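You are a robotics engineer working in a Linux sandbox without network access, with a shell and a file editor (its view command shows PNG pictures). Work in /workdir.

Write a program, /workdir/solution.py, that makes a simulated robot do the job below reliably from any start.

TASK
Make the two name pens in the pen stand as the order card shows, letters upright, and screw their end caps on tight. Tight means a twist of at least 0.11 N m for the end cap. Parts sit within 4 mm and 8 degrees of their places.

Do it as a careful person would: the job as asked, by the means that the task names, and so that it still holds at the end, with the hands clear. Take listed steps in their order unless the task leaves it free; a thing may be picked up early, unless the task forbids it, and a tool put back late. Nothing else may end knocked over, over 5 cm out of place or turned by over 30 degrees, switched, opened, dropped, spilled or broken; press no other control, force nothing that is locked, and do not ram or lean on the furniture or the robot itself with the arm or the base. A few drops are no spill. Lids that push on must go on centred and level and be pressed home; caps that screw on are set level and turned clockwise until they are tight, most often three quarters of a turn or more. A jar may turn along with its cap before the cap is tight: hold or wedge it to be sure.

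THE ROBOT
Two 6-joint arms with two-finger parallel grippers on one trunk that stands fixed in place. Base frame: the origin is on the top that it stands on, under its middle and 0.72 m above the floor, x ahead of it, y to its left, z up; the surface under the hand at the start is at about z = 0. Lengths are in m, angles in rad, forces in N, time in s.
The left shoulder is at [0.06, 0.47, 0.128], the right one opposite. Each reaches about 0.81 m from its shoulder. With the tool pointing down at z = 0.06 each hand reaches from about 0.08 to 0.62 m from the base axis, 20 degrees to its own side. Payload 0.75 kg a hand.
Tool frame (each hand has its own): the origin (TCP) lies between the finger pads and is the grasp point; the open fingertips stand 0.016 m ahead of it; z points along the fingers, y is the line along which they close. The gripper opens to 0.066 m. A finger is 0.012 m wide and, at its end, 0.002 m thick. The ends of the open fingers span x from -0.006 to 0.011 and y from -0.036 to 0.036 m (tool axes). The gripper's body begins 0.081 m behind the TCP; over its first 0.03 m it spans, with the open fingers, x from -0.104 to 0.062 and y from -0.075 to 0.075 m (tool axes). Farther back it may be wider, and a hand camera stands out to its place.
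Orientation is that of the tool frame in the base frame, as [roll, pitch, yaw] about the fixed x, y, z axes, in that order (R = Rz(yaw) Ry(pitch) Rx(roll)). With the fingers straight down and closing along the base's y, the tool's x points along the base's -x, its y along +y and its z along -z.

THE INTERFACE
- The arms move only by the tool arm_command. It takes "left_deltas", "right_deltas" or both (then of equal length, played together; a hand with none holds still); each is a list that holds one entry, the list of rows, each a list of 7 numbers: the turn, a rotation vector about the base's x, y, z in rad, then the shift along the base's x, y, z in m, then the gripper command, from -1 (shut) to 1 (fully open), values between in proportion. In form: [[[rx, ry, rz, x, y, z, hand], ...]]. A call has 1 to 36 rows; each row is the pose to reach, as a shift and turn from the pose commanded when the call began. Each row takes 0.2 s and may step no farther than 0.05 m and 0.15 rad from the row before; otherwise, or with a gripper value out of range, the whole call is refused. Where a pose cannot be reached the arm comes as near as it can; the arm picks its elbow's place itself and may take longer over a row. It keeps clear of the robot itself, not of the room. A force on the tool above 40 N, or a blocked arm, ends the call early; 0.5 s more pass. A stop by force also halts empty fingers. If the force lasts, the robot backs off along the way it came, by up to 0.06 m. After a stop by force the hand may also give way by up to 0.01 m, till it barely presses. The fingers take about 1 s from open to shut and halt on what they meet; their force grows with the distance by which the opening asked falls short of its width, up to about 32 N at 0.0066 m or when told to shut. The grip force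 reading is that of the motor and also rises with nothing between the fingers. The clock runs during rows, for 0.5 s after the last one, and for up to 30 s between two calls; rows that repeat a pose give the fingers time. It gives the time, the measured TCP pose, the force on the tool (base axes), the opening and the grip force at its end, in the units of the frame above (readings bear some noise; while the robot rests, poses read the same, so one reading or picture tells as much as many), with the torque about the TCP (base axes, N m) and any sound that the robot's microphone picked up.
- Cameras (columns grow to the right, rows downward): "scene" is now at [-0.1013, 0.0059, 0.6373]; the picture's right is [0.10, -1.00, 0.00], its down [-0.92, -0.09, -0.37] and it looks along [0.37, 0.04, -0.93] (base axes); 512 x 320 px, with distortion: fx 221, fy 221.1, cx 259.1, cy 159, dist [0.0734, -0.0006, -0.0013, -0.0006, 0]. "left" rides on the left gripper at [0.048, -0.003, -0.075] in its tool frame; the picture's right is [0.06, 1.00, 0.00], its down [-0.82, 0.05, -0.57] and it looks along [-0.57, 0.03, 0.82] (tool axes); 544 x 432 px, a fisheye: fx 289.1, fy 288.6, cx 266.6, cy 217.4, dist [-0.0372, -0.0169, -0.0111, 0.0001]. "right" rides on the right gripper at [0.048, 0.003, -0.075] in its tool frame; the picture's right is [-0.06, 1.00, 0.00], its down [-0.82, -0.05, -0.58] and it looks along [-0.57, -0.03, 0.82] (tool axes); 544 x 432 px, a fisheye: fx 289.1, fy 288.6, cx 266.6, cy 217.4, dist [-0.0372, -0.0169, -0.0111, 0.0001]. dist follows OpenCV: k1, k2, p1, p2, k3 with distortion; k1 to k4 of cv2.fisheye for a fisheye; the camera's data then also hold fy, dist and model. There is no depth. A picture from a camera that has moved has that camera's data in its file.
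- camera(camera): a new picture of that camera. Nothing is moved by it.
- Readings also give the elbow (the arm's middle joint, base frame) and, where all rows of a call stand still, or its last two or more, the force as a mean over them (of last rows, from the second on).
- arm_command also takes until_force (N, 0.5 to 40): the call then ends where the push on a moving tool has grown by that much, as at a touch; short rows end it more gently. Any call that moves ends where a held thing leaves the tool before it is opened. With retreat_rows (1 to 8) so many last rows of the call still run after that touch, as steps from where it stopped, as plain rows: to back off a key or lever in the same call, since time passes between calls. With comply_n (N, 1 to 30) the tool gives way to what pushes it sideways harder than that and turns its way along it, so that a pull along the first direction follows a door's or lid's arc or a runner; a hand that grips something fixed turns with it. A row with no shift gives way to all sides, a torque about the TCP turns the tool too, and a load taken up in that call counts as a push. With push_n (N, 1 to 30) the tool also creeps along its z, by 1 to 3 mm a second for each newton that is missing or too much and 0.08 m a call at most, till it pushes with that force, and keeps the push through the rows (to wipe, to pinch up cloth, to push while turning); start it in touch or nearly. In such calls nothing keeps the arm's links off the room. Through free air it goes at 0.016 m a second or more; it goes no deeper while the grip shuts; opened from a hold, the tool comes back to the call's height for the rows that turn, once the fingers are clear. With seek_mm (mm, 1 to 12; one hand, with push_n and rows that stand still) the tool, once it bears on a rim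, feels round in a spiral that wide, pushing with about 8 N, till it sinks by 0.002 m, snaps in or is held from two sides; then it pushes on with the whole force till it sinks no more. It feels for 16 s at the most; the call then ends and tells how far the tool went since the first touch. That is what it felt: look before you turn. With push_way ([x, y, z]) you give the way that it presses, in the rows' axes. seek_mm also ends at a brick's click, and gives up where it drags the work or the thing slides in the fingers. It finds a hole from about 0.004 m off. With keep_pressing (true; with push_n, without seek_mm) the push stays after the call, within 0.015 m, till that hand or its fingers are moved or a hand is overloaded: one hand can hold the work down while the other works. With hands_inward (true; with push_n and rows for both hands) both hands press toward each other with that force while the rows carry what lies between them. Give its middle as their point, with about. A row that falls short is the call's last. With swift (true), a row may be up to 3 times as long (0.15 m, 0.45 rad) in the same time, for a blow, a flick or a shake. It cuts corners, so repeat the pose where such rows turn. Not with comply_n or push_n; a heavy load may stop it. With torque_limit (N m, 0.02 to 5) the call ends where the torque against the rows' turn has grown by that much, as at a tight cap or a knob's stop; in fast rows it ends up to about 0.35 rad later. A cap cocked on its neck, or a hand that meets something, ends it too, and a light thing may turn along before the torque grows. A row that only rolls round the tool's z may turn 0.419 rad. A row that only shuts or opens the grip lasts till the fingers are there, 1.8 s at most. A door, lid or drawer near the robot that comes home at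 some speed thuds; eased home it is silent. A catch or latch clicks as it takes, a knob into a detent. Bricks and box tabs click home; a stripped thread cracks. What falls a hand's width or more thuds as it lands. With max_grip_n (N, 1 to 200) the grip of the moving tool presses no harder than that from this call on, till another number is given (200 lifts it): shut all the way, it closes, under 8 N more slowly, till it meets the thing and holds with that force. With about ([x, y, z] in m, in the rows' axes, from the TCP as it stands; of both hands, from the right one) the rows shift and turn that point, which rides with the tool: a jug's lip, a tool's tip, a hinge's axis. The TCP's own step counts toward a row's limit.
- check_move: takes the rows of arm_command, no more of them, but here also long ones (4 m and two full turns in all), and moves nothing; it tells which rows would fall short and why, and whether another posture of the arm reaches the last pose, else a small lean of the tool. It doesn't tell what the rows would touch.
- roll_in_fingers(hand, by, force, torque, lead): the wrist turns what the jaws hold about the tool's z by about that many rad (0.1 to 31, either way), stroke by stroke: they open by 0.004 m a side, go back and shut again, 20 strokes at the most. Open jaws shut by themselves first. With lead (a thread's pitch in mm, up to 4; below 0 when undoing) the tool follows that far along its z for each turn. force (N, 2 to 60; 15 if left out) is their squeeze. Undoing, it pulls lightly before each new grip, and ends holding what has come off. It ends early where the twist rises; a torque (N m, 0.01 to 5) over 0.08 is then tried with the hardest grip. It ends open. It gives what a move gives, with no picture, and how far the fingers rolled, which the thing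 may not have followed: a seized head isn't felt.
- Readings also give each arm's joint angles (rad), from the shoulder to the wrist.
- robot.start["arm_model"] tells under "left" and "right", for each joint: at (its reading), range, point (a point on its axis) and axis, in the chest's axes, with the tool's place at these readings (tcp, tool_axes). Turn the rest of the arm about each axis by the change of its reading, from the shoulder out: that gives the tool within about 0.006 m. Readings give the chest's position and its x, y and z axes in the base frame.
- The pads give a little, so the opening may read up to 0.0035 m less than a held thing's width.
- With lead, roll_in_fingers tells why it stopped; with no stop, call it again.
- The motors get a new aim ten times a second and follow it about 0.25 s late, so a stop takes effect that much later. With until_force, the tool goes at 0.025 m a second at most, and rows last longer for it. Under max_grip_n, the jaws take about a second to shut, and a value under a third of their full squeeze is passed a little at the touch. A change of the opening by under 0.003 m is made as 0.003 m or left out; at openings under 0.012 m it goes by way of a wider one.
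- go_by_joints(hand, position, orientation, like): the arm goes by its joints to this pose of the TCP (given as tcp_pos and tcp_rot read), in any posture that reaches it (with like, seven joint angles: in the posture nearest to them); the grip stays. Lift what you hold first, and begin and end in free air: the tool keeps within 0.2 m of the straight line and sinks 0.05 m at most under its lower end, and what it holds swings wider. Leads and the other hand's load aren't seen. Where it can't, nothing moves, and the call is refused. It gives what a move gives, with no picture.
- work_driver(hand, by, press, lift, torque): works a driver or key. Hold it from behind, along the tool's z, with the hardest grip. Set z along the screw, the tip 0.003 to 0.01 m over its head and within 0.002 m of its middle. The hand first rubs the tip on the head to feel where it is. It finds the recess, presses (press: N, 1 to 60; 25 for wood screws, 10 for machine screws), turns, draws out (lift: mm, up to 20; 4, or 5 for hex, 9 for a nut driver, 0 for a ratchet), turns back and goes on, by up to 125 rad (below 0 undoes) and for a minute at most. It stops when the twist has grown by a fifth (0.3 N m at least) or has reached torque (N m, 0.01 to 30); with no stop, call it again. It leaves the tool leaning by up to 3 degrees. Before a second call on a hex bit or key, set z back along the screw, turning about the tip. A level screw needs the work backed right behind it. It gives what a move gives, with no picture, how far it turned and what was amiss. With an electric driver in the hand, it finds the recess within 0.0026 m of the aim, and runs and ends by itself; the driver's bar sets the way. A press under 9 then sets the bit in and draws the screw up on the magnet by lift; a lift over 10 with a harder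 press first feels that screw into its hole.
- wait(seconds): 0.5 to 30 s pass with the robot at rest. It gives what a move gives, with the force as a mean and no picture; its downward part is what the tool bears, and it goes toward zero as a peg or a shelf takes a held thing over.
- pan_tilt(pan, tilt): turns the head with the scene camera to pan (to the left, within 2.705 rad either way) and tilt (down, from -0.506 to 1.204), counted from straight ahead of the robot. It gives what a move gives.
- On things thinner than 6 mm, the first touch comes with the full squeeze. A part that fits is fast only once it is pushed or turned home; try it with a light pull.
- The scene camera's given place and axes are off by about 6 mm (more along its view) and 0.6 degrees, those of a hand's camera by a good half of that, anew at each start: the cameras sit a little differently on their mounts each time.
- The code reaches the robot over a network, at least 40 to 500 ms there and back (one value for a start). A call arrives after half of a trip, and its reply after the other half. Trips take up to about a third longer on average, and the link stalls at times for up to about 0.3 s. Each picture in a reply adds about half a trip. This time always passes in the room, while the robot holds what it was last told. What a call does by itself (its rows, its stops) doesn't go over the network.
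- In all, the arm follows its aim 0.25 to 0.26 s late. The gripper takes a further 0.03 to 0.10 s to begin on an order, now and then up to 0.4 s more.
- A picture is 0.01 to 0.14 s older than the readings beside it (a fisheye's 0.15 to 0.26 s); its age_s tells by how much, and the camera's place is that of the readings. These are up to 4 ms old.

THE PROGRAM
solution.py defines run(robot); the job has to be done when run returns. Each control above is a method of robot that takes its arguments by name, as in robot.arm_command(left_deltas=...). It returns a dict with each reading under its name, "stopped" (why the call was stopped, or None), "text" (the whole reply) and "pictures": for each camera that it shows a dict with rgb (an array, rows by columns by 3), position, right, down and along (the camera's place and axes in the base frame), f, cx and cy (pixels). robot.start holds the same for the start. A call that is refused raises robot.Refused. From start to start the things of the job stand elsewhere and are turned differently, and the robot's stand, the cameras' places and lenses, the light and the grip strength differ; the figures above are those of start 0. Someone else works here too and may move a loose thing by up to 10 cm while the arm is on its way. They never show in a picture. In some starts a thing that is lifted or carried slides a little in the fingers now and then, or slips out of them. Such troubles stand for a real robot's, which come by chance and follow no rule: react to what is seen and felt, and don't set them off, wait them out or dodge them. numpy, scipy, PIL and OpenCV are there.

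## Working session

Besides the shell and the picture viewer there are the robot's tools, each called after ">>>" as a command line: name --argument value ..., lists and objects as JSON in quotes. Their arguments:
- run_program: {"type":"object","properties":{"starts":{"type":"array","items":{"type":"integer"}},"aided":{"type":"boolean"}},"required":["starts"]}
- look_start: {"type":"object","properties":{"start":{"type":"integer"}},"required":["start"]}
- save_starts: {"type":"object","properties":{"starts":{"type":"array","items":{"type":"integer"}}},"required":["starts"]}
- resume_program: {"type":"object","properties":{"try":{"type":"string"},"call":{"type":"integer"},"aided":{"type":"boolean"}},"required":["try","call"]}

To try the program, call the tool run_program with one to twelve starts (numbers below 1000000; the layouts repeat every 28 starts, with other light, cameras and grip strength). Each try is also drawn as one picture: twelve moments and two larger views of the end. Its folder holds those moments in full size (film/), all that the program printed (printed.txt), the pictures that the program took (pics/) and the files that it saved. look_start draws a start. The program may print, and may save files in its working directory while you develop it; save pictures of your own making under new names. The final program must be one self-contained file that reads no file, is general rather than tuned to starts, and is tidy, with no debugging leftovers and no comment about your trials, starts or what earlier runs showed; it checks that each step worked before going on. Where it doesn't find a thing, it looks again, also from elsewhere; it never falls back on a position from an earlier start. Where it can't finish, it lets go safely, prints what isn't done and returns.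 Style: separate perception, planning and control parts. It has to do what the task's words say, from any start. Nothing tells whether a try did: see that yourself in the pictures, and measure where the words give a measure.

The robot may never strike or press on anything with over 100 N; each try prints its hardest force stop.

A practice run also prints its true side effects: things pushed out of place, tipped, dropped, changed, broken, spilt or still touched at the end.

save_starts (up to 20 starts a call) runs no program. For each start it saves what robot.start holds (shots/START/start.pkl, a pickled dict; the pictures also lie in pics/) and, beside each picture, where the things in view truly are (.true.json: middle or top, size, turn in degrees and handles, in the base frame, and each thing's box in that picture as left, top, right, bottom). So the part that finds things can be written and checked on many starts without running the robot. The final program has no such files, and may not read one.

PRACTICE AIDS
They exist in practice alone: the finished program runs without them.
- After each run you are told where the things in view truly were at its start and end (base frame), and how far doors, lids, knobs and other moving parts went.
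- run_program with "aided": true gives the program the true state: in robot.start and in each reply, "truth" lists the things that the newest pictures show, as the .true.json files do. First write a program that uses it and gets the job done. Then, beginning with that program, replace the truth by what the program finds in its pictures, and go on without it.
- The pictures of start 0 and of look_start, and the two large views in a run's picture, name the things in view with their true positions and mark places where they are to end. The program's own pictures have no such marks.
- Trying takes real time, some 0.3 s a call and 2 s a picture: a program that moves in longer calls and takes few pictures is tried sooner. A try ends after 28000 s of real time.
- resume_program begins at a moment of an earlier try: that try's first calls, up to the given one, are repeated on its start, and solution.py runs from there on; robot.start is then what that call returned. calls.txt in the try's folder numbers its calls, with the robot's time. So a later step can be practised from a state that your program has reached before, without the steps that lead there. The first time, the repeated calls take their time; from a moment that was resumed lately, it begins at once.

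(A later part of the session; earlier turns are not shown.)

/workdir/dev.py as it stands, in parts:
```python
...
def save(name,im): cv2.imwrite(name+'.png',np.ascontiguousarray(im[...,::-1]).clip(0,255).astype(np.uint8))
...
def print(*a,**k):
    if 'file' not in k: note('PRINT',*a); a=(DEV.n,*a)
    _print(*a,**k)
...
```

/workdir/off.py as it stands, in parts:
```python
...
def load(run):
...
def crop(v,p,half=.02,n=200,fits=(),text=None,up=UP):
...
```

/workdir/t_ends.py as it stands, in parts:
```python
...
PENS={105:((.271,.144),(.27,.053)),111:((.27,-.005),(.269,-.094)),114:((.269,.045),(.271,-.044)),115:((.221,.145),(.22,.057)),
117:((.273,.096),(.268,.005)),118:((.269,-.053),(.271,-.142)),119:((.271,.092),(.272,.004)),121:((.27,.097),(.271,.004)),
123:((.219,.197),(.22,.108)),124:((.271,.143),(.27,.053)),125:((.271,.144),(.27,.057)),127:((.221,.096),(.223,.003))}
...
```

>>> resume_program --try "070_start115" --call 946

```text
start 115: the program ran to its end; ended at 1573 s after 5 calls; force stops 0; side effects: none; picture: runs/075_start115/film.png
truly, at the start (base frame, m): teal pen middle [0.16, -0.124, 0.006], turned 158.0 degrees; letter bead middle [0.197, 0.517, 0.008], turned 28.0 degrees; letter bead middle [0.366, 0.292, 0.008], turned 151.0 degrees; letter bead middle [0.416, 0.495, 0.008], turned 88.0 degrees; letter bead middle [0.329, 0.127, 0.008], turned -16.0 degrees; letter bead middle [0.106, 0.342, 0.008], turned 19.0 degrees; letter bead middle [0.131, 0.044, 0.008], turned 68.0 degrees; pink round bead middle [0.031, -0.211, 0.007], turned 7.0 degrees; purple pen middle [0.282, -0.136, 0.006], turned 173.0 degrees; yellow round bead middle [0.196, -0.281, 0.011], turned -52.0 degrees; letter bead middle [0.324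, 0.288, 0.008], turned 96.0 degrees; letter bead middle [0.105, 0.09, 0.008], turned 17.0 degrees; letter bead middle [0.071, 0.285, 0.008], turned -16.0 degrees; letter bead middle [0.289, 0.11, 0.008], turned -54.0 degrees; yellow round bead middle [0.055, -0.071, 0.011], turned -103.0 degrees; end cap middle [0.152, -0.286, 0.007], turned -67.0 degrees
truly, at the end (base frame, m): teal pen middle [0.221, 0.145, 0.099], turned -120.0 degrees; letter bead middle [0.221, 0.145, 0.091], turned 150.0 degrees; letter bead middle [0.221, 0.145, 0.106], turned 60.0 degrees; letter bead middle [0.221, 0.145, 0.121], turned 151.0 degrees; letter bead middle [0.222, 0.145, 0.136], turned 60.0 degrees; letter bead middle [0.222, 0.145, 0.151], turned -120.0 degrees; letter bead middle [0.222, 0.145, 0.166], turned 149.0 degrees; pink round bead middle [0.222, 0.146, 0.181], turned -145.0 degrees; purple pen middle [0.22, 0.057, 0.099], turned -108.0 degrees; yellow round bead middle [0.22, 0.057, 0.095], turned 160.0 degrees; letter bead middle [0.22, 0.057, 0.113], turned -58.0 degrees; letter bead middle [0.22, 0.058, 0.128], turned -48.0 degrees; letter bead middle [0.219, 0.059, 0.143], turned -136.0 degrees; letter bead middle [0.219, 0.059, 0.158], turned 40.0 degrees; yellow round bead middle [0.219, 0.06, 0.177], turned 178.0 degrees; end cap middle [0.219, 0.06, 0.196], turned -61.0 degrees
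photographed 115
```

>>> resume_program --try "070_start117" --call 891

```text
start 117: the program ran to its end; ended at 1275 s after 4 calls; force stops 0; side effects: none; picture: runs/076_start117/film.png
truly, at the start (base frame, m): teal pen middle [0.195, -0.182, 0.006], turned 179.0 degrees; letter bead middle [0.275, 0.442, 0.008], turned -138.0 degrees; letter bead middle [0.245, 0.177, 0.008], turned -145.0 degrees; letter bead middle [0.184, 0.285, 0.008], turned -165.0 degrees; letter bead middle [0.479, 0.311, 0.008], turned 133.0 degrees; letter bead middle [0.448, 0.081, 0.008], turned 51.0 degrees; letter bead middle [0.425, 0.01, 0.008], turned 116.0 degrees; pink round bead middle [0.123, -0.364, 0.007], turned 38.0 degrees; purple pen middle [0.291, -0.23, 0.006], turned -179.0 degrees; yellow round bead middle [0.4, -0.148, 0.011], turned 112.0 degrees; letter bead middle [0.361, 0.165, 0.008], turned 141.0 degrees; letter bead middle [0.127, 0.14, 0.008], turned -49.0 degrees; letter bead middle [0.133, 0.212, 0.008], turned 179.0 degrees; letter bead middle [0.37, 0.036, 0.008], turned 20.0 degrees; yellow round bead middle [0.349, -0.076, 0.011], turned 15.0 degrees; end cap middle [0.14, -0.008, 0.007], turned 78.0 degrees
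truly, at the end (base frame, m): teal pen middle [0.273, 0.096, 0.099], turned 143.0 degrees; letter bead middle [0.272, 0.095, 0.091], turned -115.0 degrees; letter bead middle [0.273, 0.096, 0.106], turned -102.0 degrees; letter bead middle [0.273, 0.096, 0.121], turned -124.0 degrees; letter bead middle [0.274, 0.096, 0.136], turned -38.0 degrees; letter bead middle [0.274, 0.096, 0.151], turned -41.0 degrees; letter bead middle [0.275, 0.097, 0.166], turned 49.0 degrees; pink round bead middle [0.276, 0.097, 0.181], turned 128.0 degrees; purple pen middle [0.268, 0.005, 0.099], turned 98.0 degrees; yellow round bead middle [0.266, 0.006, 0.177], turned 159.0 degrees; letter bead middle [0.268, 0.005, 0.113], turned -155.0 degrees; letter bead middle [0.267, 0.006, 0.128], turned -65.0 degrees; letter bead middle [0.267, 0.006, 0.143], turned -62.0 degrees; letter bead middle [0.266, 0.006, 0.158], turned -62.0 degrees; yellow round bead middle [0.268, 0.006, 0.095], turned -127.0 degrees; end cap middle [0.276, 0.097, 0.196], turned 43.0 degrees
photographed 117
```

>>> resume_program --try "070_start118" --call 911

```text
start 118: the program ran to its end; ended at 1419 s after 4 calls; force stops 0; side effects: none; picture: runs/077_start118/film.png
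truly, at the start (base frame, m): teal pen middle [0.393, -0.365, 0.006], turned 180.0 degrees; letter bead middle [0.208, 0.013, 0.008], turned 103.0 degrees; letter bead middle [0.384, 0.219, 0.008], turned 19.0 degrees; letter bead middle [0.233, 0.148, 0.008], turned -134.0 degrees; letter bead middle [0.24, 0.188, 0.008], turned -133.0 degrees; letter bead middle [0.159, 0.219, 0.008], turned -114.0 degrees; letter bead middle [0.157, -0.048, 0.008], turned -121.0 degrees; pink round bead middle [0.396, -0.203, 0.007], turned 153.0 degrees; purple pen middle [0.348, -0.269, 0.006], turned -173.0 degrees; yellow round bead middle [0.334, -0.064, 0.011], turned 47.0 degrees; letter bead middle [0.381, 0.096, 0.008], turned 1.0 degrees; letter bead middle [0.358, 0.007, 0.008], turned 169.0 degrees; letter bead middle [0.2, 0.073, 0.008], turned -143.0 degrees; letter bead middle [0.407, 0.009, 0.008], turned -81.0 degrees; yellow round bead middle [0.159, -0.322, 0.011], turned 83.0 degrees; end cap middle [0.065, -0.111, 0.007], turned 142.0 degrees
truly, at the end (base frame, m): teal pen middle [0.269, -0.053, 0.099], turned 165.0 degrees; letter bead middle [0.268, -0.052, 0.151], turned 11.0 degrees; letter bead middle [0.269, -0.053, 0.106], turned 98.0 degrees; letter bead middle [0.269, -0.053, 0.121], turned 99.0 degrees; letter bead middle [0.268, -0.052, 0.136], turned 100.0 degrees; letter bead middle [0.269, -0.054, 0.091], turned 9.0 degrees; letter bead middle [0.268, -0.052, 0.166], turned -79.0 degrees; pink round bead middle [0.268, -0.052, 0.181], turned 49.0 degrees; purple pen middle [0.271, -0.142, 0.099], turned 123.0 degrees; yellow round bead middle [0.271, -0.137, 0.177], turned -37.0 degrees; letter bead middle [0.271, -0.141, 0.113],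 turned -101.0 degrees; letter bead middle [0.271, -0.139, 0.143], turned -102.0 degrees; letter bead middle [0.271, -0.14, 0.128], turned 168.0 degrees; letter bead middle [0.271, -0.138, 0.158], turned 169.0 degrees; yellow round bead middle [0.271, -0.142, 0.095], turned -101.0 degrees; end cap middle [0.268, -0.051, 0.196], turned -17.0 degrees
photographed 118
```

>>> resume_program --try "070_start119" --call 883

```text
start 119: the program ran to its end; ended at 1271 s after 4 calls; force stops 0; side effects: none; picture: runs/078_start119/film.png
truly, at the start (base frame, m): teal pen middle [0.306, -0.164, 0.006], turned -179.0 degrees; letter bead middle [0.375, 0.207, 0.008], turned -78.0 degrees; letter bead middle [0.198, 0.241, 0.008], turned -144.0 degrees; letter bead middle [0.203, 0.353, 0.008], turned -101.0 degrees; letter bead middle [0.163, 0.395, 0.008], turned -119.0 degrees; letter bead middle [0.39, 0.254, 0.008], turned 63.0 degrees; letter bead middle [0.177, 0.025, 0.008], turned -164.0 degrees; pink round bead middle [0.382, 0.027, 0.007], turned 150.0 degrees; purple pen middle [0.388, -0.241, 0.006], turned -159.0 degrees; yellow round bead middle [0.042, -0.157, 0.011], turned -137.0 degrees; letter bead middle [0.269, 0.393, 0.008], turned 18.0 degrees; letter bead middle [0.391, 0.422, 0.008], turned -35.0 degrees; letter bead middle [0.32, 0.215, 0.008], turned -156.0 degrees; letter bead middle [0.186, 0.089, 0.008], turned 139.0 degrees; yellow round bead middle [0.064, -0.06, 0.011], turned -161.0 degrees; end cap middle [0.25, -0.071, 0.007], turned -155.0 degrees
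truly, at the end (base frame, m): teal pen middle [0.271, 0.092, 0.099], turned -123.0 degrees; letter bead middle [0.271, 0.09, 0.151], turned 56.0 degrees; letter bead middle [0.271, 0.092, 0.106], turned 54.0 degrees; letter bead middle [0.271, 0.092, 0.121], turned 54.0 degrees; letter bead middle [0.271, 0.091, 0.136], turned -34.0 degrees; letter bead middle [0.271, 0.093, 0.091], turned 58.0 degrees; letter bead middle [0.272, 0.09, 0.166], turned 56.0 degrees; pink round bead middle [0.272, 0.089, 0.181], turned 175.0 degrees; purple pen middle [0.272, 0.004, 0.099], turned -75.0 degrees; yellow round bead middle [0.272, 0.004, 0.095], turned 81.0 degrees; letter bead middle [0.273, 0.003, 0.113], turned -89.0 degrees; letter bead middle [0.274, 0.003, 0.143], turned 93.0 degrees; letter bead middle [0.273, 0.003, 0.128], turned 3.0 degrees; letter bead middle [0.274, 0.003, 0.158], turned -178.0 degrees; yellow round bead middle [0.275, 0.003, 0.177], turned 157.0 degrees; end cap middle [0.271, 0.089, 0.196], turned -58.0 degrees
photographed 119
```

>>> resume_program --try "070_start121" --call 1056

```text
start 121: the program ran to its end; ended at 1685 s after 4 calls; force stops 0; side effects: none; picture: runs/079_start121/film.png
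truly, at the start (base frame, m): teal pen middle [0.205, -0.243, 0.006], turned -163.0 degrees; letter bead middle [0.229, 0.389, 0.008], turned -98.0 degrees; letter bead middle [0.216, 0.203, 0.008], turned 173.0 degrees; letter bead middle [0.096, 0.211, 0.008], turned -37.0 degrees; letter bead middle [0.379, 0.332, 0.008], turned 172.0 degrees; letter bead middle [0.281, 0.319, 0.008], turned -53.0 degrees; letter bead middle [0.449, 0.12, 0.008], turned 150.0 degrees; pink round bead middle [0.494, -0.112, 0.007], turned 22.0 degrees; purple pen middle [0.316, -0.125, 0.006], turned 169.0 degrees; yellow round bead middle [0.227, -0.1, 0.011], turned -2.0 degrees; letter bead middle [0.105, 0.009, 0.008], turned 10.0 degrees; letter bead middle [0.334, 0.19, 0.008], turned -70.0 degrees; letter bead middle [0.194, -0.056, 0.008], turned 153.0 degrees; letter bead middle [0.417, 0.334, 0.008], turned -158.0 degrees; yellow round bead middle [0.451, 0.057, 0.011], turned -154.0 degrees; end cap middle [0.135, -0.17, 0.007], turned -179.0 degrees
truly, at the end (base frame, m): teal pen middle [0.27, 0.097, 0.099], turned -124.0 degrees; letter bead middle [0.27, 0.098, 0.151], turned 135.0 degrees; letter bead middle [0.27, 0.097, 0.106], turned 49.0 degrees; letter bead middle [0.27, 0.097, 0.121], turned 136.0 degrees; letter bead middle [0.27, 0.097, 0.136], turned 46.0 degrees; letter bead middle [0.269, 0.097, 0.091], turned 60.0 degrees; letter bead middle [0.271, 0.099, 0.166], turned 127.0 degrees; pink round bead middle [0.271, 0.099, 0.181], turned -56.0 degrees; purple pen middle [0.271, 0.004, 0.099], turned -77.0 degrees; yellow round bead middle [0.271, 0.003, 0.095], turned -77.0 degrees; letter bead middle [0.272, 0.003, 0.113], turned -92.0 degrees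; letter bead middle [0.272, 0.003, 0.143], turned 88.0 degrees; letter bead middle [0.272, 0.003, 0.128], turned -92.0 degrees; letter bead middle [0.272, 0.003, 0.158], turned -92.0 degrees; yellow round bead middle [0.272, 0.003, 0.177], turned -129.0 degrees; end cap middle [0.27, 0.099, 0.196], turned -14.0 degrees
photographed 121
```

>>> resume_program --try "070_start123" --call 819

```text
start 123: the program ran to its end; ended at 1119 s after 4 calls; force stops 0; side effects: none; picture: runs/080_start123/film.png
truly, at the start (base frame, m): teal pen middle [0.157, -0.103, 0.006], turned 167.0 degrees; letter bead middle [0.148, 0.27, 0.008], turned -63.0 degrees; letter bead middle [0.304, 0.3, 0.008], turned 11.0 degrees; letter bead middle [0.292, 0.231, 0.008], turned -148.0 degrees; letter bead middle [0.344, 0.313, 0.008], turned 107.0 degrees; letter bead middle [0.4, 0.414, 0.008], turned 122.0 degrees; letter bead middle [0.101, 0.286, 0.008], turned -37.0 degrees; pink round bead middle [0.375, 0.142, 0.007], turned -60.0 degrees; purple pen middle [0.327, -0.086, 0.006], turned -175.0 degrees; yellow round bead middle [0.032, -0.102, 0.011], turned 0.0 degrees; letter bead middle [0.29, 0.07, 0.008], turned -30.0 degrees; letter bead middle [0.13, 0.102, 0.008], turned 66.0 degrees; letter bead middle [0.336, 0.15, 0.008], turned -120.0 degrees; letter bead middle [0.06, 0.06, 0.008], turned 145.0 degrees; yellow round bead middle [0.218, -0.023, 0.011], turned -105.0 degrees; end cap middle [0.219, -0.272, 0.007], turned -19.0 degrees
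truly, at the end (base frame, m): teal pen middle [0.219, 0.197, 0.099], turned 172.0 degrees; letter bead middle [0.217, 0.199, 0.151], turned 172.0 degrees; letter bead middle [0.219, 0.198, 0.106], turned 83.0 degrees; letter bead middle [0.218, 0.199, 0.136], turned -10.0 degrees; letter bead middle [0.218, 0.198, 0.121], turned -7.0 degrees; letter bead middle [0.219, 0.197, 0.091], turned 163.0 degrees; letter bead middle [0.217, 0.2, 0.166], turned 172.0 degrees; pink round bead middle [0.217, 0.2, 0.181], turned -157.0 degrees; purple pen middle [0.22, 0.108, 0.099], turned -58.0 degrees; yellow round bead middle [0.219, 0.111, 0.177], turned -58.0 degrees; letter bead middle [0.22, 0.108, 0.113], turned -164.0 degrees; letter bead middle [0.22, 0.11, 0.143], turned 18.0 degrees; letter bead middle [0.22, 0.109, 0.128], turned -162.0 degrees; letter bead middle [0.22, 0.111, 0.158], turned -72.0 degrees; yellow round bead middle [0.22, 0.108, 0.095], turned -64.0 degrees; end cap middle [0.219, 0.112, 0.196], turned -87.0 degrees
photographed 123
```

>>> resume_program --try "070_start124" --call 879

```text
start 124: the program ran to its end; ended at 1583 s after 4 calls; force stops 0; side effects: none; picture: runs/081_start124/film.png
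truly, at the start (base frame, m): teal pen middle [0.23, -0.195, 0.006], turned -160.0 degrees; letter bead middle [0.34, 0.145, 0.008], turned -89.0 degrees; letter bead middle [0.268, 0.323, 0.008], turned 79.0 degrees; letter bead middle [0.262, 0.228, 0.008], turned -61.0 degrees; letter bead middle [0.263, 0.37, 0.008], turned 10.0 degrees; letter bead middle [0.39, 0.173, 0.008], turned 150.0 degrees; letter bead middle [0.354, 0.291, 0.008], turned -154.0 degrees; pink round bead middle [0.338, 0.182, 0.007], turned 122.0 degrees; purple pen middle [0.446, -0.171, 0.006], turned 179.0 degrees; yellow round bead middle [0.144, -0.141, 0.011], turned -133.0 degrees; letter bead middle [0.428, 0.149, 0.008], turned 16.0 degrees; letter bead middle [0.399, 0.065, 0.008], turned -48.0 degrees; letter bead middle [0.099, 0.024, 0.008], turned 108.0 degrees; letter bead middle [0.157, 0.071, 0.008], turned 51.0 degrees; yellow round bead middle [0.256, -0.063, 0.011], turned -146.0 degrees; end cap middle [0.222, 0.045, 0.007], turned 158.0 degrees
truly, at the end (base frame, m): teal pen middle [0.271, 0.143, 0.099], turned 171.0 degrees; letter bead middle [0.273, 0.141, 0.151], turned 83.0 degrees; letter bead middle [0.272, 0.143, 0.106], turned 174.0 degrees; letter bead middle [0.273, 0.142, 0.136], turned 84.0 degrees; letter bead middle [0.272, 0.142, 0.121], turned -98.0 degrees; letter bead middle [0.272, 0.143, 0.091], turned 91.0 degrees; letter bead middle [0.273, 0.141, 0.166], turned -6.0 degrees; pink round bead middle [0.273, 0.141, 0.181], turned -96.0 degrees; purple pen middle [0.27, 0.053, 0.099], turned -118.0 degrees; yellow round bead middle [0.27, 0.053, 0.095], turned 110.0 degrees; letter bead middle [0.271, 0.052, 0.113], turned -24.0 degrees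; letter bead middle [0.27, 0.051, 0.143], turned -21.0 degrees; letter bead middle [0.271, 0.052, 0.128], turned -24.0 degrees; letter bead middle [0.271, 0.051, 0.158], turned -20.0 degrees; yellow round bead middle [0.271, 0.05, 0.177], turned 107.0 degrees; end cap middle [0.27, 0.05, 0.196], turned 90.0 degrees
photographed 124
```

>>> resume_program --try "070_start125" --call 892

```text
start 125: the program ran to its end; ended at 1491 s after 4 calls; force stops 0; side effects: none; picture: runs/082_start125/film.png
truly, at the start (base frame, m): teal pen middle [0.297, -0.107, 0.006], turned -174.0 degrees; letter bead middle [0.381, 0.384, 0.008], turned -64.0 degrees; letter bead middle [0.345, 0.032, 0.008], turned 146.0 degrees; letter bead middle [0.369, 0.302, 0.008], turned 11.0 degrees; letter bead middle [0.265, 0.288, 0.008], turned 79.0 degrees; letter bead middle [0.038, 0.195, 0.008], turned -53.0 degrees; letter bead middle [0.113, 0.127, 0.008], turned 151.0 degrees; pink round bead middle [0.162, -0.292, 0.007], turned -90.0 degrees; purple pen middle [0.363, -0.11, 0.006], turned -171.0 degrees; yellow round bead middle [0.463, -0.181, 0.011], turned 100.0 degrees; letter bead middle [0.439, 0.109, 0.008], turned -67.0 degrees; letter bead middle [0.149, 0.302, 0.008], turned 114.0 degrees; letter bead middle [0.197, 0.189, 0.008], turned 88.0 degrees; letter bead middle [0.438, -0.053, 0.008], turned -63.0 degrees; yellow round bead middle [0.178, 0.041, 0.011], turned 144.0 degrees; end cap middle [0.03, -0.188, 0.007], turned 152.0 degrees
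truly, at the end (base frame, m): teal pen middle [0.271, 0.144, 0.099], turned -150.0 degrees; letter bead middle [0.272, 0.144, 0.091], turned -174.0 degrees; letter bead middle [0.272, 0.143, 0.106], turned -89.0 degrees; letter bead middle [0.272, 0.143, 0.121], turned -80.0 degrees; letter bead middle [0.272, 0.143, 0.136], turned -78.0 degrees; letter bead middle [0.273, 0.143, 0.151], turned -79.0 degrees; letter bead middle [0.273, 0.142, 0.166], turned 11.0 degrees; pink round bead middle [0.273, 0.142, 0.181], turned -169.0 degrees; purple pen middle [0.27, 0.057, 0.099], turned -118.0 degrees; yellow round bead middle [0.271, 0.057, 0.095], turned 13.0 degrees; letter bead middle [0.271, 0.057, 0.113], turned -121.0 degrees; letter bead middle [0.271, 0.058, 0.143], turned 61.0 degrees; letter bead middle [0.271, 0.057, 0.128], turned 61.0 degrees; letter bead middle [0.271, 0.059, 0.158], turned -28.0 degrees; yellow round bead middle [0.271, 0.059, 0.177], turned -180.0 degrees; end cap middle [0.273, 0.142, 0.196], turned 137.0 degrees
photographed 125
```

>>> resume_program --try "070_start127" --call 846

```text
start 127: the program ran to its end; ended at 1324 s after 4 calls; force stops 0; side effects: none; picture: runs/083_start127/film.png
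truly, at the start (base frame, m): teal pen middle [0.231, -0.19, 0.006], turned -173.0 degrees; letter bead middle [0.141, 0.09, 0.008], turned -157.0 degrees; letter bead middle [0.354, 0.147, 0.008], turned -111.0 degrees; letter bead middle [0.133, 0.23, 0.008], turned 20.0 degrees; letter bead middle [0.196, 0.274, 0.008], turned 3.0 degrees; letter bead middle [0.286, 0.144, 0.008], turned -160.0 degrees; letter bead middle [0.263, 0.308, 0.008], turned -172.0 degrees; pink round bead middle [0.046, 0.118, 0.007], turned -15.0 degrees; purple pen middle [0.315, -0.105, 0.006], turned 154.0 degrees; yellow round bead middle [0.042, -0.107, 0.011], turned -143.0 degrees; letter bead middle [0.317, 0.098, 0.008], turned 55.0 degrees; letter bead middle [-0.015, 0.079, 0.008], turned 22.0 degrees; letter bead middle [0.249, 0.196, 0.008], turned -163.0 degrees; letter bead middle [0.072, 0.057, 0.008], turned 146.0 degrees; yellow round bead middle [0.07, -0.171, 0.011], turned 137.0 degrees; end cap middle [0.176, -0.162, 0.007], turned 61.0 degrees
truly, at the end (base frame, m): teal pen middle [0.221, 0.096, 0.099], turned -118.0 degrees; letter bead middle [0.222, 0.097, 0.151], turned 155.0 degrees; letter bead middle [0.221, 0.096, 0.106], turned -117.0 degrees; letter bead middle [0.222, 0.096, 0.121], turned -118.0 degrees; letter bead middle [0.222, 0.096, 0.136], turned 153.0 degrees; letter bead middle [0.22, 0.096, 0.091], turned -28.0 degrees; letter bead middle [0.223, 0.097, 0.166], turned -114.0 degrees; pink round bead middle [0.223, 0.097, 0.181], turned 12.0 degrees; purple pen middle [0.223, 0.003, 0.099], turned -81.0 degrees; yellow round bead middle [0.225, 0.002, 0.177], turned 102.0 degrees; letter bead middle [0.223, 0.003, 0.113], turned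 81.0 degrees; letter bead middle [0.224, 0.002, 0.143], turned 79.0 degrees; letter bead middle [0.224, 0.003, 0.128], turned -9.0 degrees; letter bead middle [0.224, 0.002, 0.158], turned -102.0 degrees; yellow round bead middle [0.222, 0.004, 0.095], turned 46.0 degrees; end cap middle [0.222, 0.097, 0.196], turned 120.0 degrees
photographed 127
```

```bash
cd /workdir && cp old/final_070.py solution.py && md5sum solution.py runs/070_start127/solution.py && python3 - <<'EOF'
from PIL import Image, ImageDraw
import glob
fs=sorted(glob.glob('runs/0[78]*/pens_*.png'))
out=Image.new('RGB',(4*322,3*422),'white')
for i,f in enumerate(fs):
    im=Image.open(f).convert('RGB'); ImageDraw.Draw(im).text((150,405),f[-7:-4],fill=(0,0,255)); out.paste(im,((i%4)*322,(i//4)*422))
out.save('v/pens070.png'); print(len(fs))
EOF
```

```text
fcbfe7f387b92fb9b78d301ca17cd6d7  solution.py
fcbfe7f387b92fb9b78d301ca17cd6d7  runs/070_start127/solution.py
12
```

View /workdir/v/pens070.png

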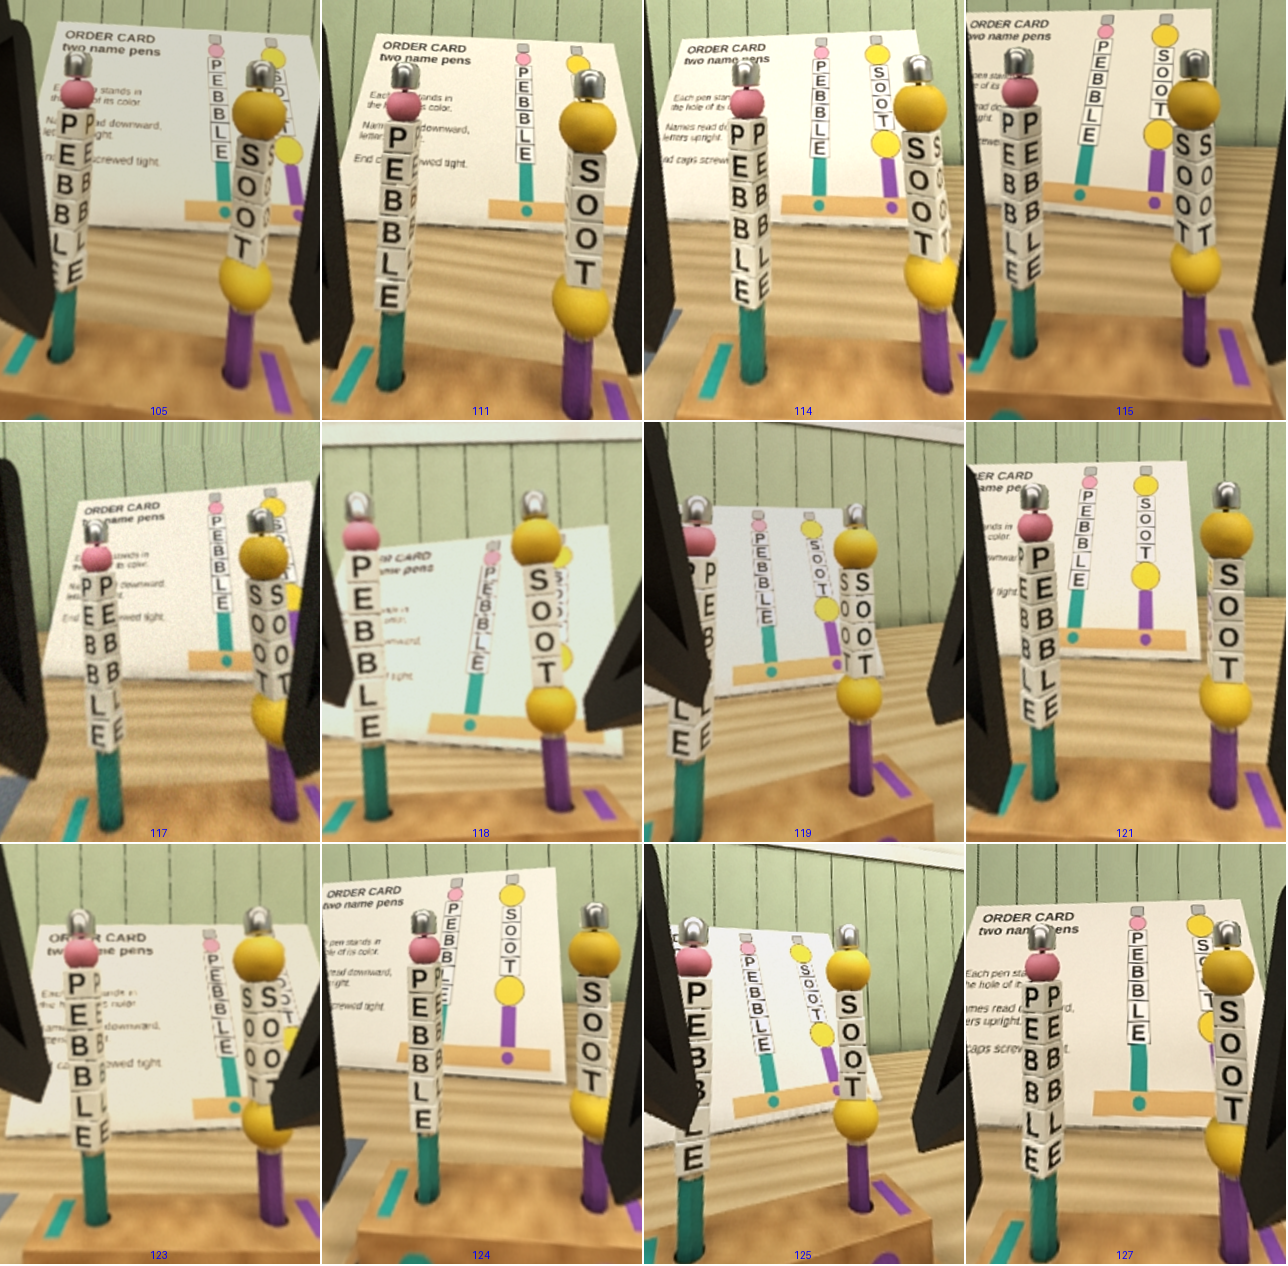

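```bash
cd /workdir && python3 - <<'EOF'
import json,glob,re,numpy as np
from t_ends import PENS
for s in PENS:
    st=None
    for f in glob.glob(f'shots/{s}/pics/*.true.json'):
        j=json.load(open(f)); j=j if isinstance(j,list) else next(v for v in j.values() if isinstance(v,list))
        for t in j:
            if 'stand' in t.get('name',''): st=t
    if s==105: print(st)
    if st:
        m=np.array(st.get('middle',st.get('top')))[:2]; key=[k for k in st if 'turn' in k][0]; a=np.radians(st[key])
        best=min((max(np.linalg.norm(np.array(PENS[s][0])-m-h),np.linalg.norm(np.array(PENS[s][1])-m+h)) for h in [0.045*np.array([np.cos(a+k*np.pi/2),np.sin(a+k*np.pi/2)]) for k in range(4)]))
        print(s,'worst pen middle off its hole, mm',round(best*1e3,1))
    else: print(s,'stand not listed')
# where the searches begin
for s in (105,111,117,119,124,118,121):
    L=[l.split() for l in open(f'runs/070_start{s}/calls.txt') if l[0].isdigit()]
    seq=''.join({'arm_command':'a','go_by_joints':'g','camera':'c'}.get(l[3],'x') for l in L)
    print(s,[(L[m.start()][0],L[m.start()][1],m.group().count('c')) for m in re.finditer(r'(?:a+gc){3,}',seq)])
EOF
```

```text
None
105 stand not listed
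111 stand not listed
114 stand not listed
115 stand not listed
117 stand not listed
118 stand not listed
119 stand not listed
121 stand not listed
123 stand not listed
124 stand not listed
125 stand not listed
127 stand not listed
105 [('5', '7.4', 13), ('47', '77.5', 13), ('241', '378.8', 5)]
111 [('5', '7.7', 13), ('46', '76.6', 13), ('608', '922.1', 5)]
117 [('5', '7.4', 13), ('47', '74.6', 13), ('540', '772.5', 5)]
119 [('5', '7.7', 13), ('47', '77.6', 13), ('289', '455.8', 5)]
124 [('5', '9.2', 13), ('46', '90.4', 13), ('154', '307.0', 5)]
118 [('5', '8.1', 13), ('47', '84.3', 12)]
121 [('5', '8.7', 13), ('47', '92.9', 13)]
```

>>> look_start --start 118

```text
t: 0.0
left_tcp_pos: [0.2879, 0.0199, 0.2254]
left_tcp_rot: [3.126, -0.009, 3.136]
left_contact_force: [-0.5, -0.2, 0.0]
left_torque: [-0.03, -0.04, -0.03]
left_grip_width: 0.066
left_grip_force: 0.1
left_joint angles: [1.101, 0.607, 0.0, 0.677, 0.002, 1.874, 1.096]
left_elbow: [0.1599, 0.2741, 0.3402]
right_tcp_pos: [0.3793, -0.3636, 0.2941]
right_tcp_rot: [-3.135, -0.012, -3.142]
right_contact_force: [-0.1, -0.1, 0.5]
right_torque: [-0.01, 0.03, -0.01]
right_grip_width: 0.066
right_grip_force: 0.1
right_joint angles: [0.323, -0.044, 0.0, 1.401, -0.002, 1.799, 0.323]
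right_elbow: [0.104, -0.455, 0.43]
chest position: [-0.0002, -0.0001, 0.1281]
chest axes: [[1.0, -0.0002, 0.0], [0.0002, 1.0, 0.0], [0.0, 0.0, 1.0]]
head pan, tilt: [-0.068, 1.112]
pictures: runs/084_start118/pics/000_scene.png, runs/084_start118/pics/000_right.png, runs/084_start118/pics/000_left.png
```

```bash
cd /workdir && python3 - <<'EOF'
import glob,pickle,re,numpy as np,collections
H=collections.defaultdict(list)
for d in sorted(glob.glob('runs/0[4-6]*_start*')):
    fs=glob.glob(d+'/state_*.pkl')
    if not fs: continue
    s=int(d.split('start')[1])
    st=pickle.load(open(fs[0],'rb'))
    if st['holes']: H[s%28].append((s,np.r_[st['holes']['teal pen'][:2],st['holes']['purple pen'][:2]]))
for s in (105,111,114,115,117,118,119,121,123,124,125,127):
    print(s,[(a,(b*1e3).round(1).tolist()) for a,b in dict(H[s%28]).items()][:3])
EOF
python3 -c "
import json
j=json.load(open('/workdir/shots/118/pics/000_scene.true.json')); print(type(j), list(j)[:5] if isinstance(j,dict) else j[:1]); print(str(j)[:600])"
```

```text
105 [(49, [269.9, 145.2, 269.2, 55.1]), (77, [269.5, 144.7, 268.9, 54.5])]
111 [(55, [264.7, -2.7, 265.1, -92.7])]
114 [(2, [274.9, 44.5, 275.0, -44.8]), (58, [274.8, 44.6, 275.1, -45.4]), (86, [274.8, 44.6, 275.3, -45.7])]
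115 [(3, [219.2, 147.3, 219.3, 57.4]), (31, [220.3, 147.4, 220.4, 57.3]), (59, [219.7, 147.2, 219.4, 57.3])]
117 [(33, [277.1, 94.3, 277.6, 4.9]), (61, [277.3, 93.6, 277.2, 3.7])]
118 [(34, [269.0, -55.7, 268.7, -146.1]), (62, [269.3, -56.8, 269.1, -147.0]), (90, [268.8, -57.1, 268.6, -146.9])]
119 [(7, [273.4, 94.8, 273.2, 4.4]), (35, [272.7, 95.0, 272.3, 4.9]), (63, [273.3, 94.7, 272.7, 4.4])]
121 [(37, [270.1, 98.3, 270.4, 7.5]), (65, [271.1, 96.9, 271.1, 6.6]), (93, [270.3, 97.0, 270.4, 7.1])]
123 [(39, [216.1, 193.2, 215.4, 103.2]), (67, [215.7, 193.1, 215.3, 103.0]), (95, [215.8, 192.7, 215.2, 102.4])]
124 [(40, [272.6, 149.7, 273.6, 59.7]), (68, [272.7, 150.2, 273.6, 60.4]), (96, [272.7, 149.2, 274.0, 59.1])]
125 [(41, [272.5, 145.2, 272.0, 55.3]), (69, [271.7, 145.6, 271.3, 55.3]), (97, [271.8, 146.2, 271.7, 56.3])]
127 [(43, [219.0, 92.9, 219.3, 2.8]), (71, [219.2, 93.7, 219.7, 3.3]), (99, [219.3, 93.8, 219.4, 3.5])]
<class 'dict'> ['time_s', 'things']
{'time_s': 0.0, 'things': [{'name': 'teal pen', 'centre': [0.393, -0.365, 0.006], 'size': [0.013, 0.011, 0.19], 'yaw': 180.0, 'tilt': 90, 'foot_top_z': [-0.003, 0.014], 'box': [316, 113, 363, 118]}, {'name': 'letter bead', 'centre': [0.208, 0.013, 0.008], 'size': [0.015, 0.015, 0.015], 'yaw': 103.0, 'tilt': 0, 'foot_top_z': [0.0, 0.015], 'box': [245, 161, 250, 167]}, {'name': 'letter bead', 'centre': [0.384, 0.219, 0.008], 'size': [0.015, 0.015, 0.015], 'yaw': 19.0, 'tilt': 0, 'foot_top_z': [0.0, 0.015], 'box': [189, 124, 195, 129]}, {'name': 'letter bead', 'centre': [0.233, 0.148, 0.008], 'si
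```

View /workdir/runs/084_start118/pics/000_scene.png

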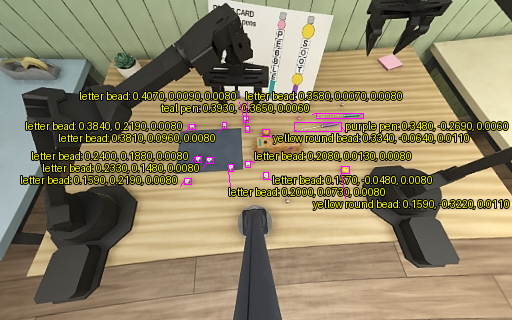

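```bash
cd /workdir && python3 - <<'EOF'
import json,glob,collections
names=collections.Counter(); ex={}
for f in glob.glob('shots/*/pics/*.true.json'):
    for t in json.load(open(f))['things']:
        names[t['name']]+=1; ex[t['name']]=t
print(names); print([v for k,v in ex.items() if 'stand' in k or 'place' in k])
EOF
python3 - <<'EOF'
import json,numpy as np,glob
from PIL import Image, ImageDraw
# the last two pictures before each search
import re
rows=[]
for s,call in ((105,241),(111,608),(117,540),(119,289),(124,154)):
    L=[l.split() for l in open(f'/workdir/runs/070_start{s}/calls.txt') if l[0].isdigit()]
    cams=[int(l[0]) for l in L if l[3]=='camera']
    fs=sorted([f for f in glob.glob(f'/workdir/runs/070_start{s}/pics/*.png') if not f.split('/')[-1].startswith('000')],key=lambda f:int(f.split('/')[-1].split('_')[0]))
    k=next(i for i,c in enumerate(cams) if c>=call)
    print(s,len(cams),len(fs),[(cams[i],fs[i].split('/')[-1]) for i in range(k-1,k+6)])
    rows.append([fs[i] for i in (k-1,k,k+1,k+4)])
out=Image.new('RGB',(4*300,5*200))
for r,row in enumerate(rows):
    for c,f in enumerate(row):
        im=Image.open(f).convert('RGB').crop((62,60,482,340)).resize((300,200)); ImageDraw.Draw(im).text((3,3),f.split('start')[1][:3]+' '+f.split('/')[-1],fill=(255,0,0)); out.paste(im,(c*300,r*200))
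out.save('/workdir/v/lost070.png')
EOF
```

```text
Counter({'letter bead': 1200, 'yellow round bead': 240, 'teal pen': 120, 'pink round bead': 120, 'purple pen': 120, 'end cap': 120})
[]
105 223 223 [(240, '272_left.png'), (243, '276_left.png'), (247, '280_left.png'), (251, '285_left.png'), (255, '289_left.png'), (259, '294_left.png'), (261, '296_left.png')]
111 219 219 [(605, '656_right.png'), (610, '661_left.png'), (614, '665_left.png'), (617, '668_left.png'), (620, '671_left.png'), (624, '676_left.png'), (626, '678_left.png')]
117 220 220 [(531, '578_left.png'), (542, '590_right.png'), (546, '594_right.png'), (549, '597_right.png'), (552, '600_right.png'), (555, '603_right.png'), (557, '605_right.png')]
119 213 213 [(288, '324_left.png'), (291, '327_left.png'), (295, '331_left.png'), (298, '335_left.png'), (302, '339_left.png'), (305, '342_left.png'), (307, '344_left.png')]
124 214 214 [(153, '184_left.png'), (156, '188_left.png'), (160, '192_left.png'), (163, '195_left.png'), (167, '200_left.png'), (170, '203_left.png'), (172, '205_left.png')]
```

View /workdir/v/lost070.png

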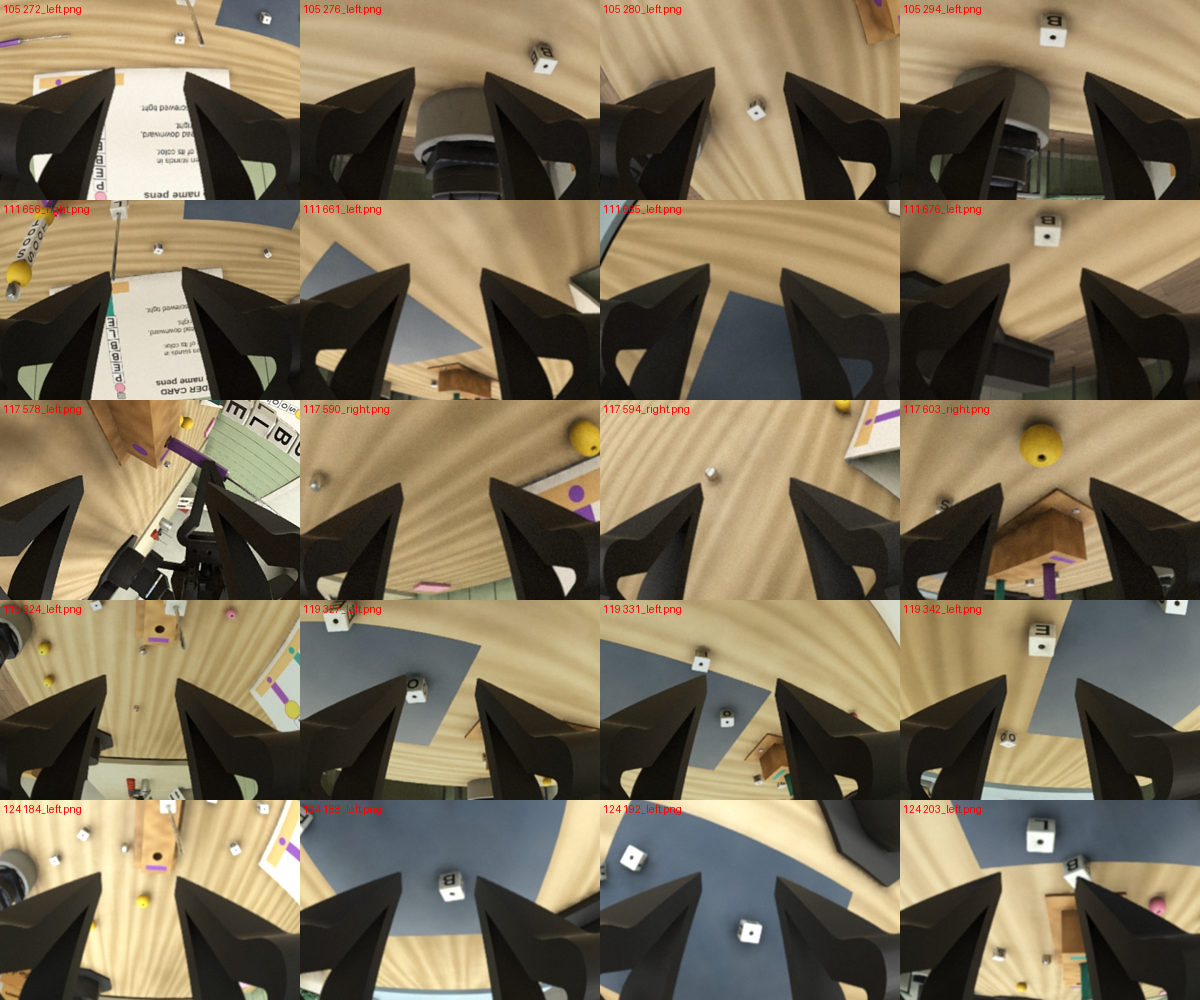

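```bash
cd /workdir && python3 - <<'EOF'
import json,glob,numpy as np
from PIL import Image, ImageDraw
import solution as S
def pics(s):
    fs=sorted([f for f in glob.glob(f'runs/070_start{s}/pics/*.json') if 'scene' not in f and not f.split('/')[-1].startswith('000')],key=lambda f:int(f.split('/')[-1].split('_')[0]))
    return fs
for s,xy in ((118,(0.269,-0.053)),(121,(0.271,0.004))):
    out=[]
    for f in pics(s):
        j=json.load(open(f)); p=np.array(j['position']); d=np.hypot(*(p[:2]-xy))
        out.append((int(f.split('/')[-1].split('_')[0]),f.split('_')[-1][0],'R' if p[2]>0.24 and d<0.16 else 'h' if d<0.2 and p[2]<0.24 else '.'))
    runs=[];
    for n,side,k in out:
        if runs and runs[-1][0]==k: runs[-1][2]=n; runs[-1][3]+=1
        else: runs.append([k,n,n,1,side])
    print(s,' '.join(f'{k}{sd}{a}-{b}({c})' for k,a,b,c,sd in runs if a>500))
EOF
```

```text
118 .r508-520(4) hr526-536(6) .l548-558(4) Rl562-585(5) .l589-598(4) Rl602-618(5) hl622-632(4) Rl636-650(5) hl654-663(4) Rl667-682(5) hl685-695(4) Rl699-714(5) hr719-729(4) Rr733-760(11) hr763-776(4) Rr780-800(6) hr809-829(5) Rl833-854(5) .r860-869(4) hl875-879(3) Rr885-955(11)
121 hr521-606(28) .r617-639(5) hr645-676(10) Rr680-694(5) hr697-708(4) Rr712-727(5) hr730-739(4) Rr744-763(5) .l768-778(4) Rl784-803(5) .l806-815(4) Rl819-835(5) hr840-850(4) Rr854-949(24) hr957-974(5) Rr979-993(5) .r996-1005(4) hl1011-1011(1) Rr1016-1104(15)
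```

```bash
cd /workdir && python3 - <<'EOF'
import glob
from PIL import Image, ImageDraw
def pick(s,lo,hi,side):
    fs=sorted(glob.glob(f'runs/070_start{s}/pics/*_{side}.png'),key=lambda f:int(f.split('/')[-1].split('_')[0]))
    fs=[f for f in fs if lo<=int(f.split('/')[-1].split('_')[0])<=hi]
    return [fs[round(i*(len(fs)-1)/3)] for i in range(4)]
rows=[pick(118,729,760,'right'),pick(121,521,606,'right'),pick(121,850,949,'right')]
out=Image.new('RGB',(1200,720))
for r,row in enumerate(rows):
    for c,f in enumerate(row):
        im=Image.open(f).convert('RGB').crop((122,40,422,280)); ImageDraw.Draw(im).text((3,3),f.split('start')[1][:3]+' '+f.split('/')[-1],fill=(255,0,0)); out.paste(im,(c*300,r*240))
out.save('v/retry070.png')
EOF
md5sum solution.py runs/070_start105/solution.py; python3 -m py_compile solution.py && tail -3 solution.py
```

```text
fcbfe7f387b92fb9b78d301ca17cd6d7  solution.py
fcbfe7f387b92fb9b78d301ca17cd6d7  runs/070_start105/solution.py
    for pen in PENS:
        if pen not in shop.bench.finished:
            print(f"Not done on the {pen.name}:", ", ".join([*map(name_of, missing(shop.bench, pen)), "tightening the cap"]))
```

View /workdir/v/retry070.png

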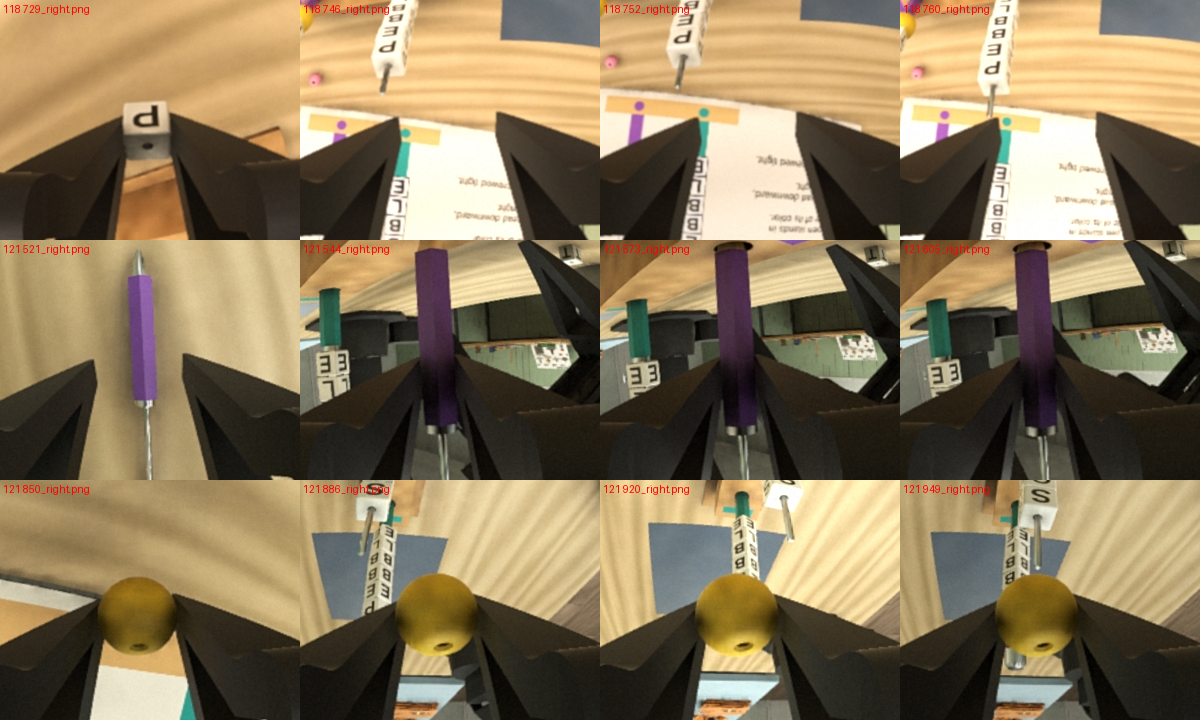

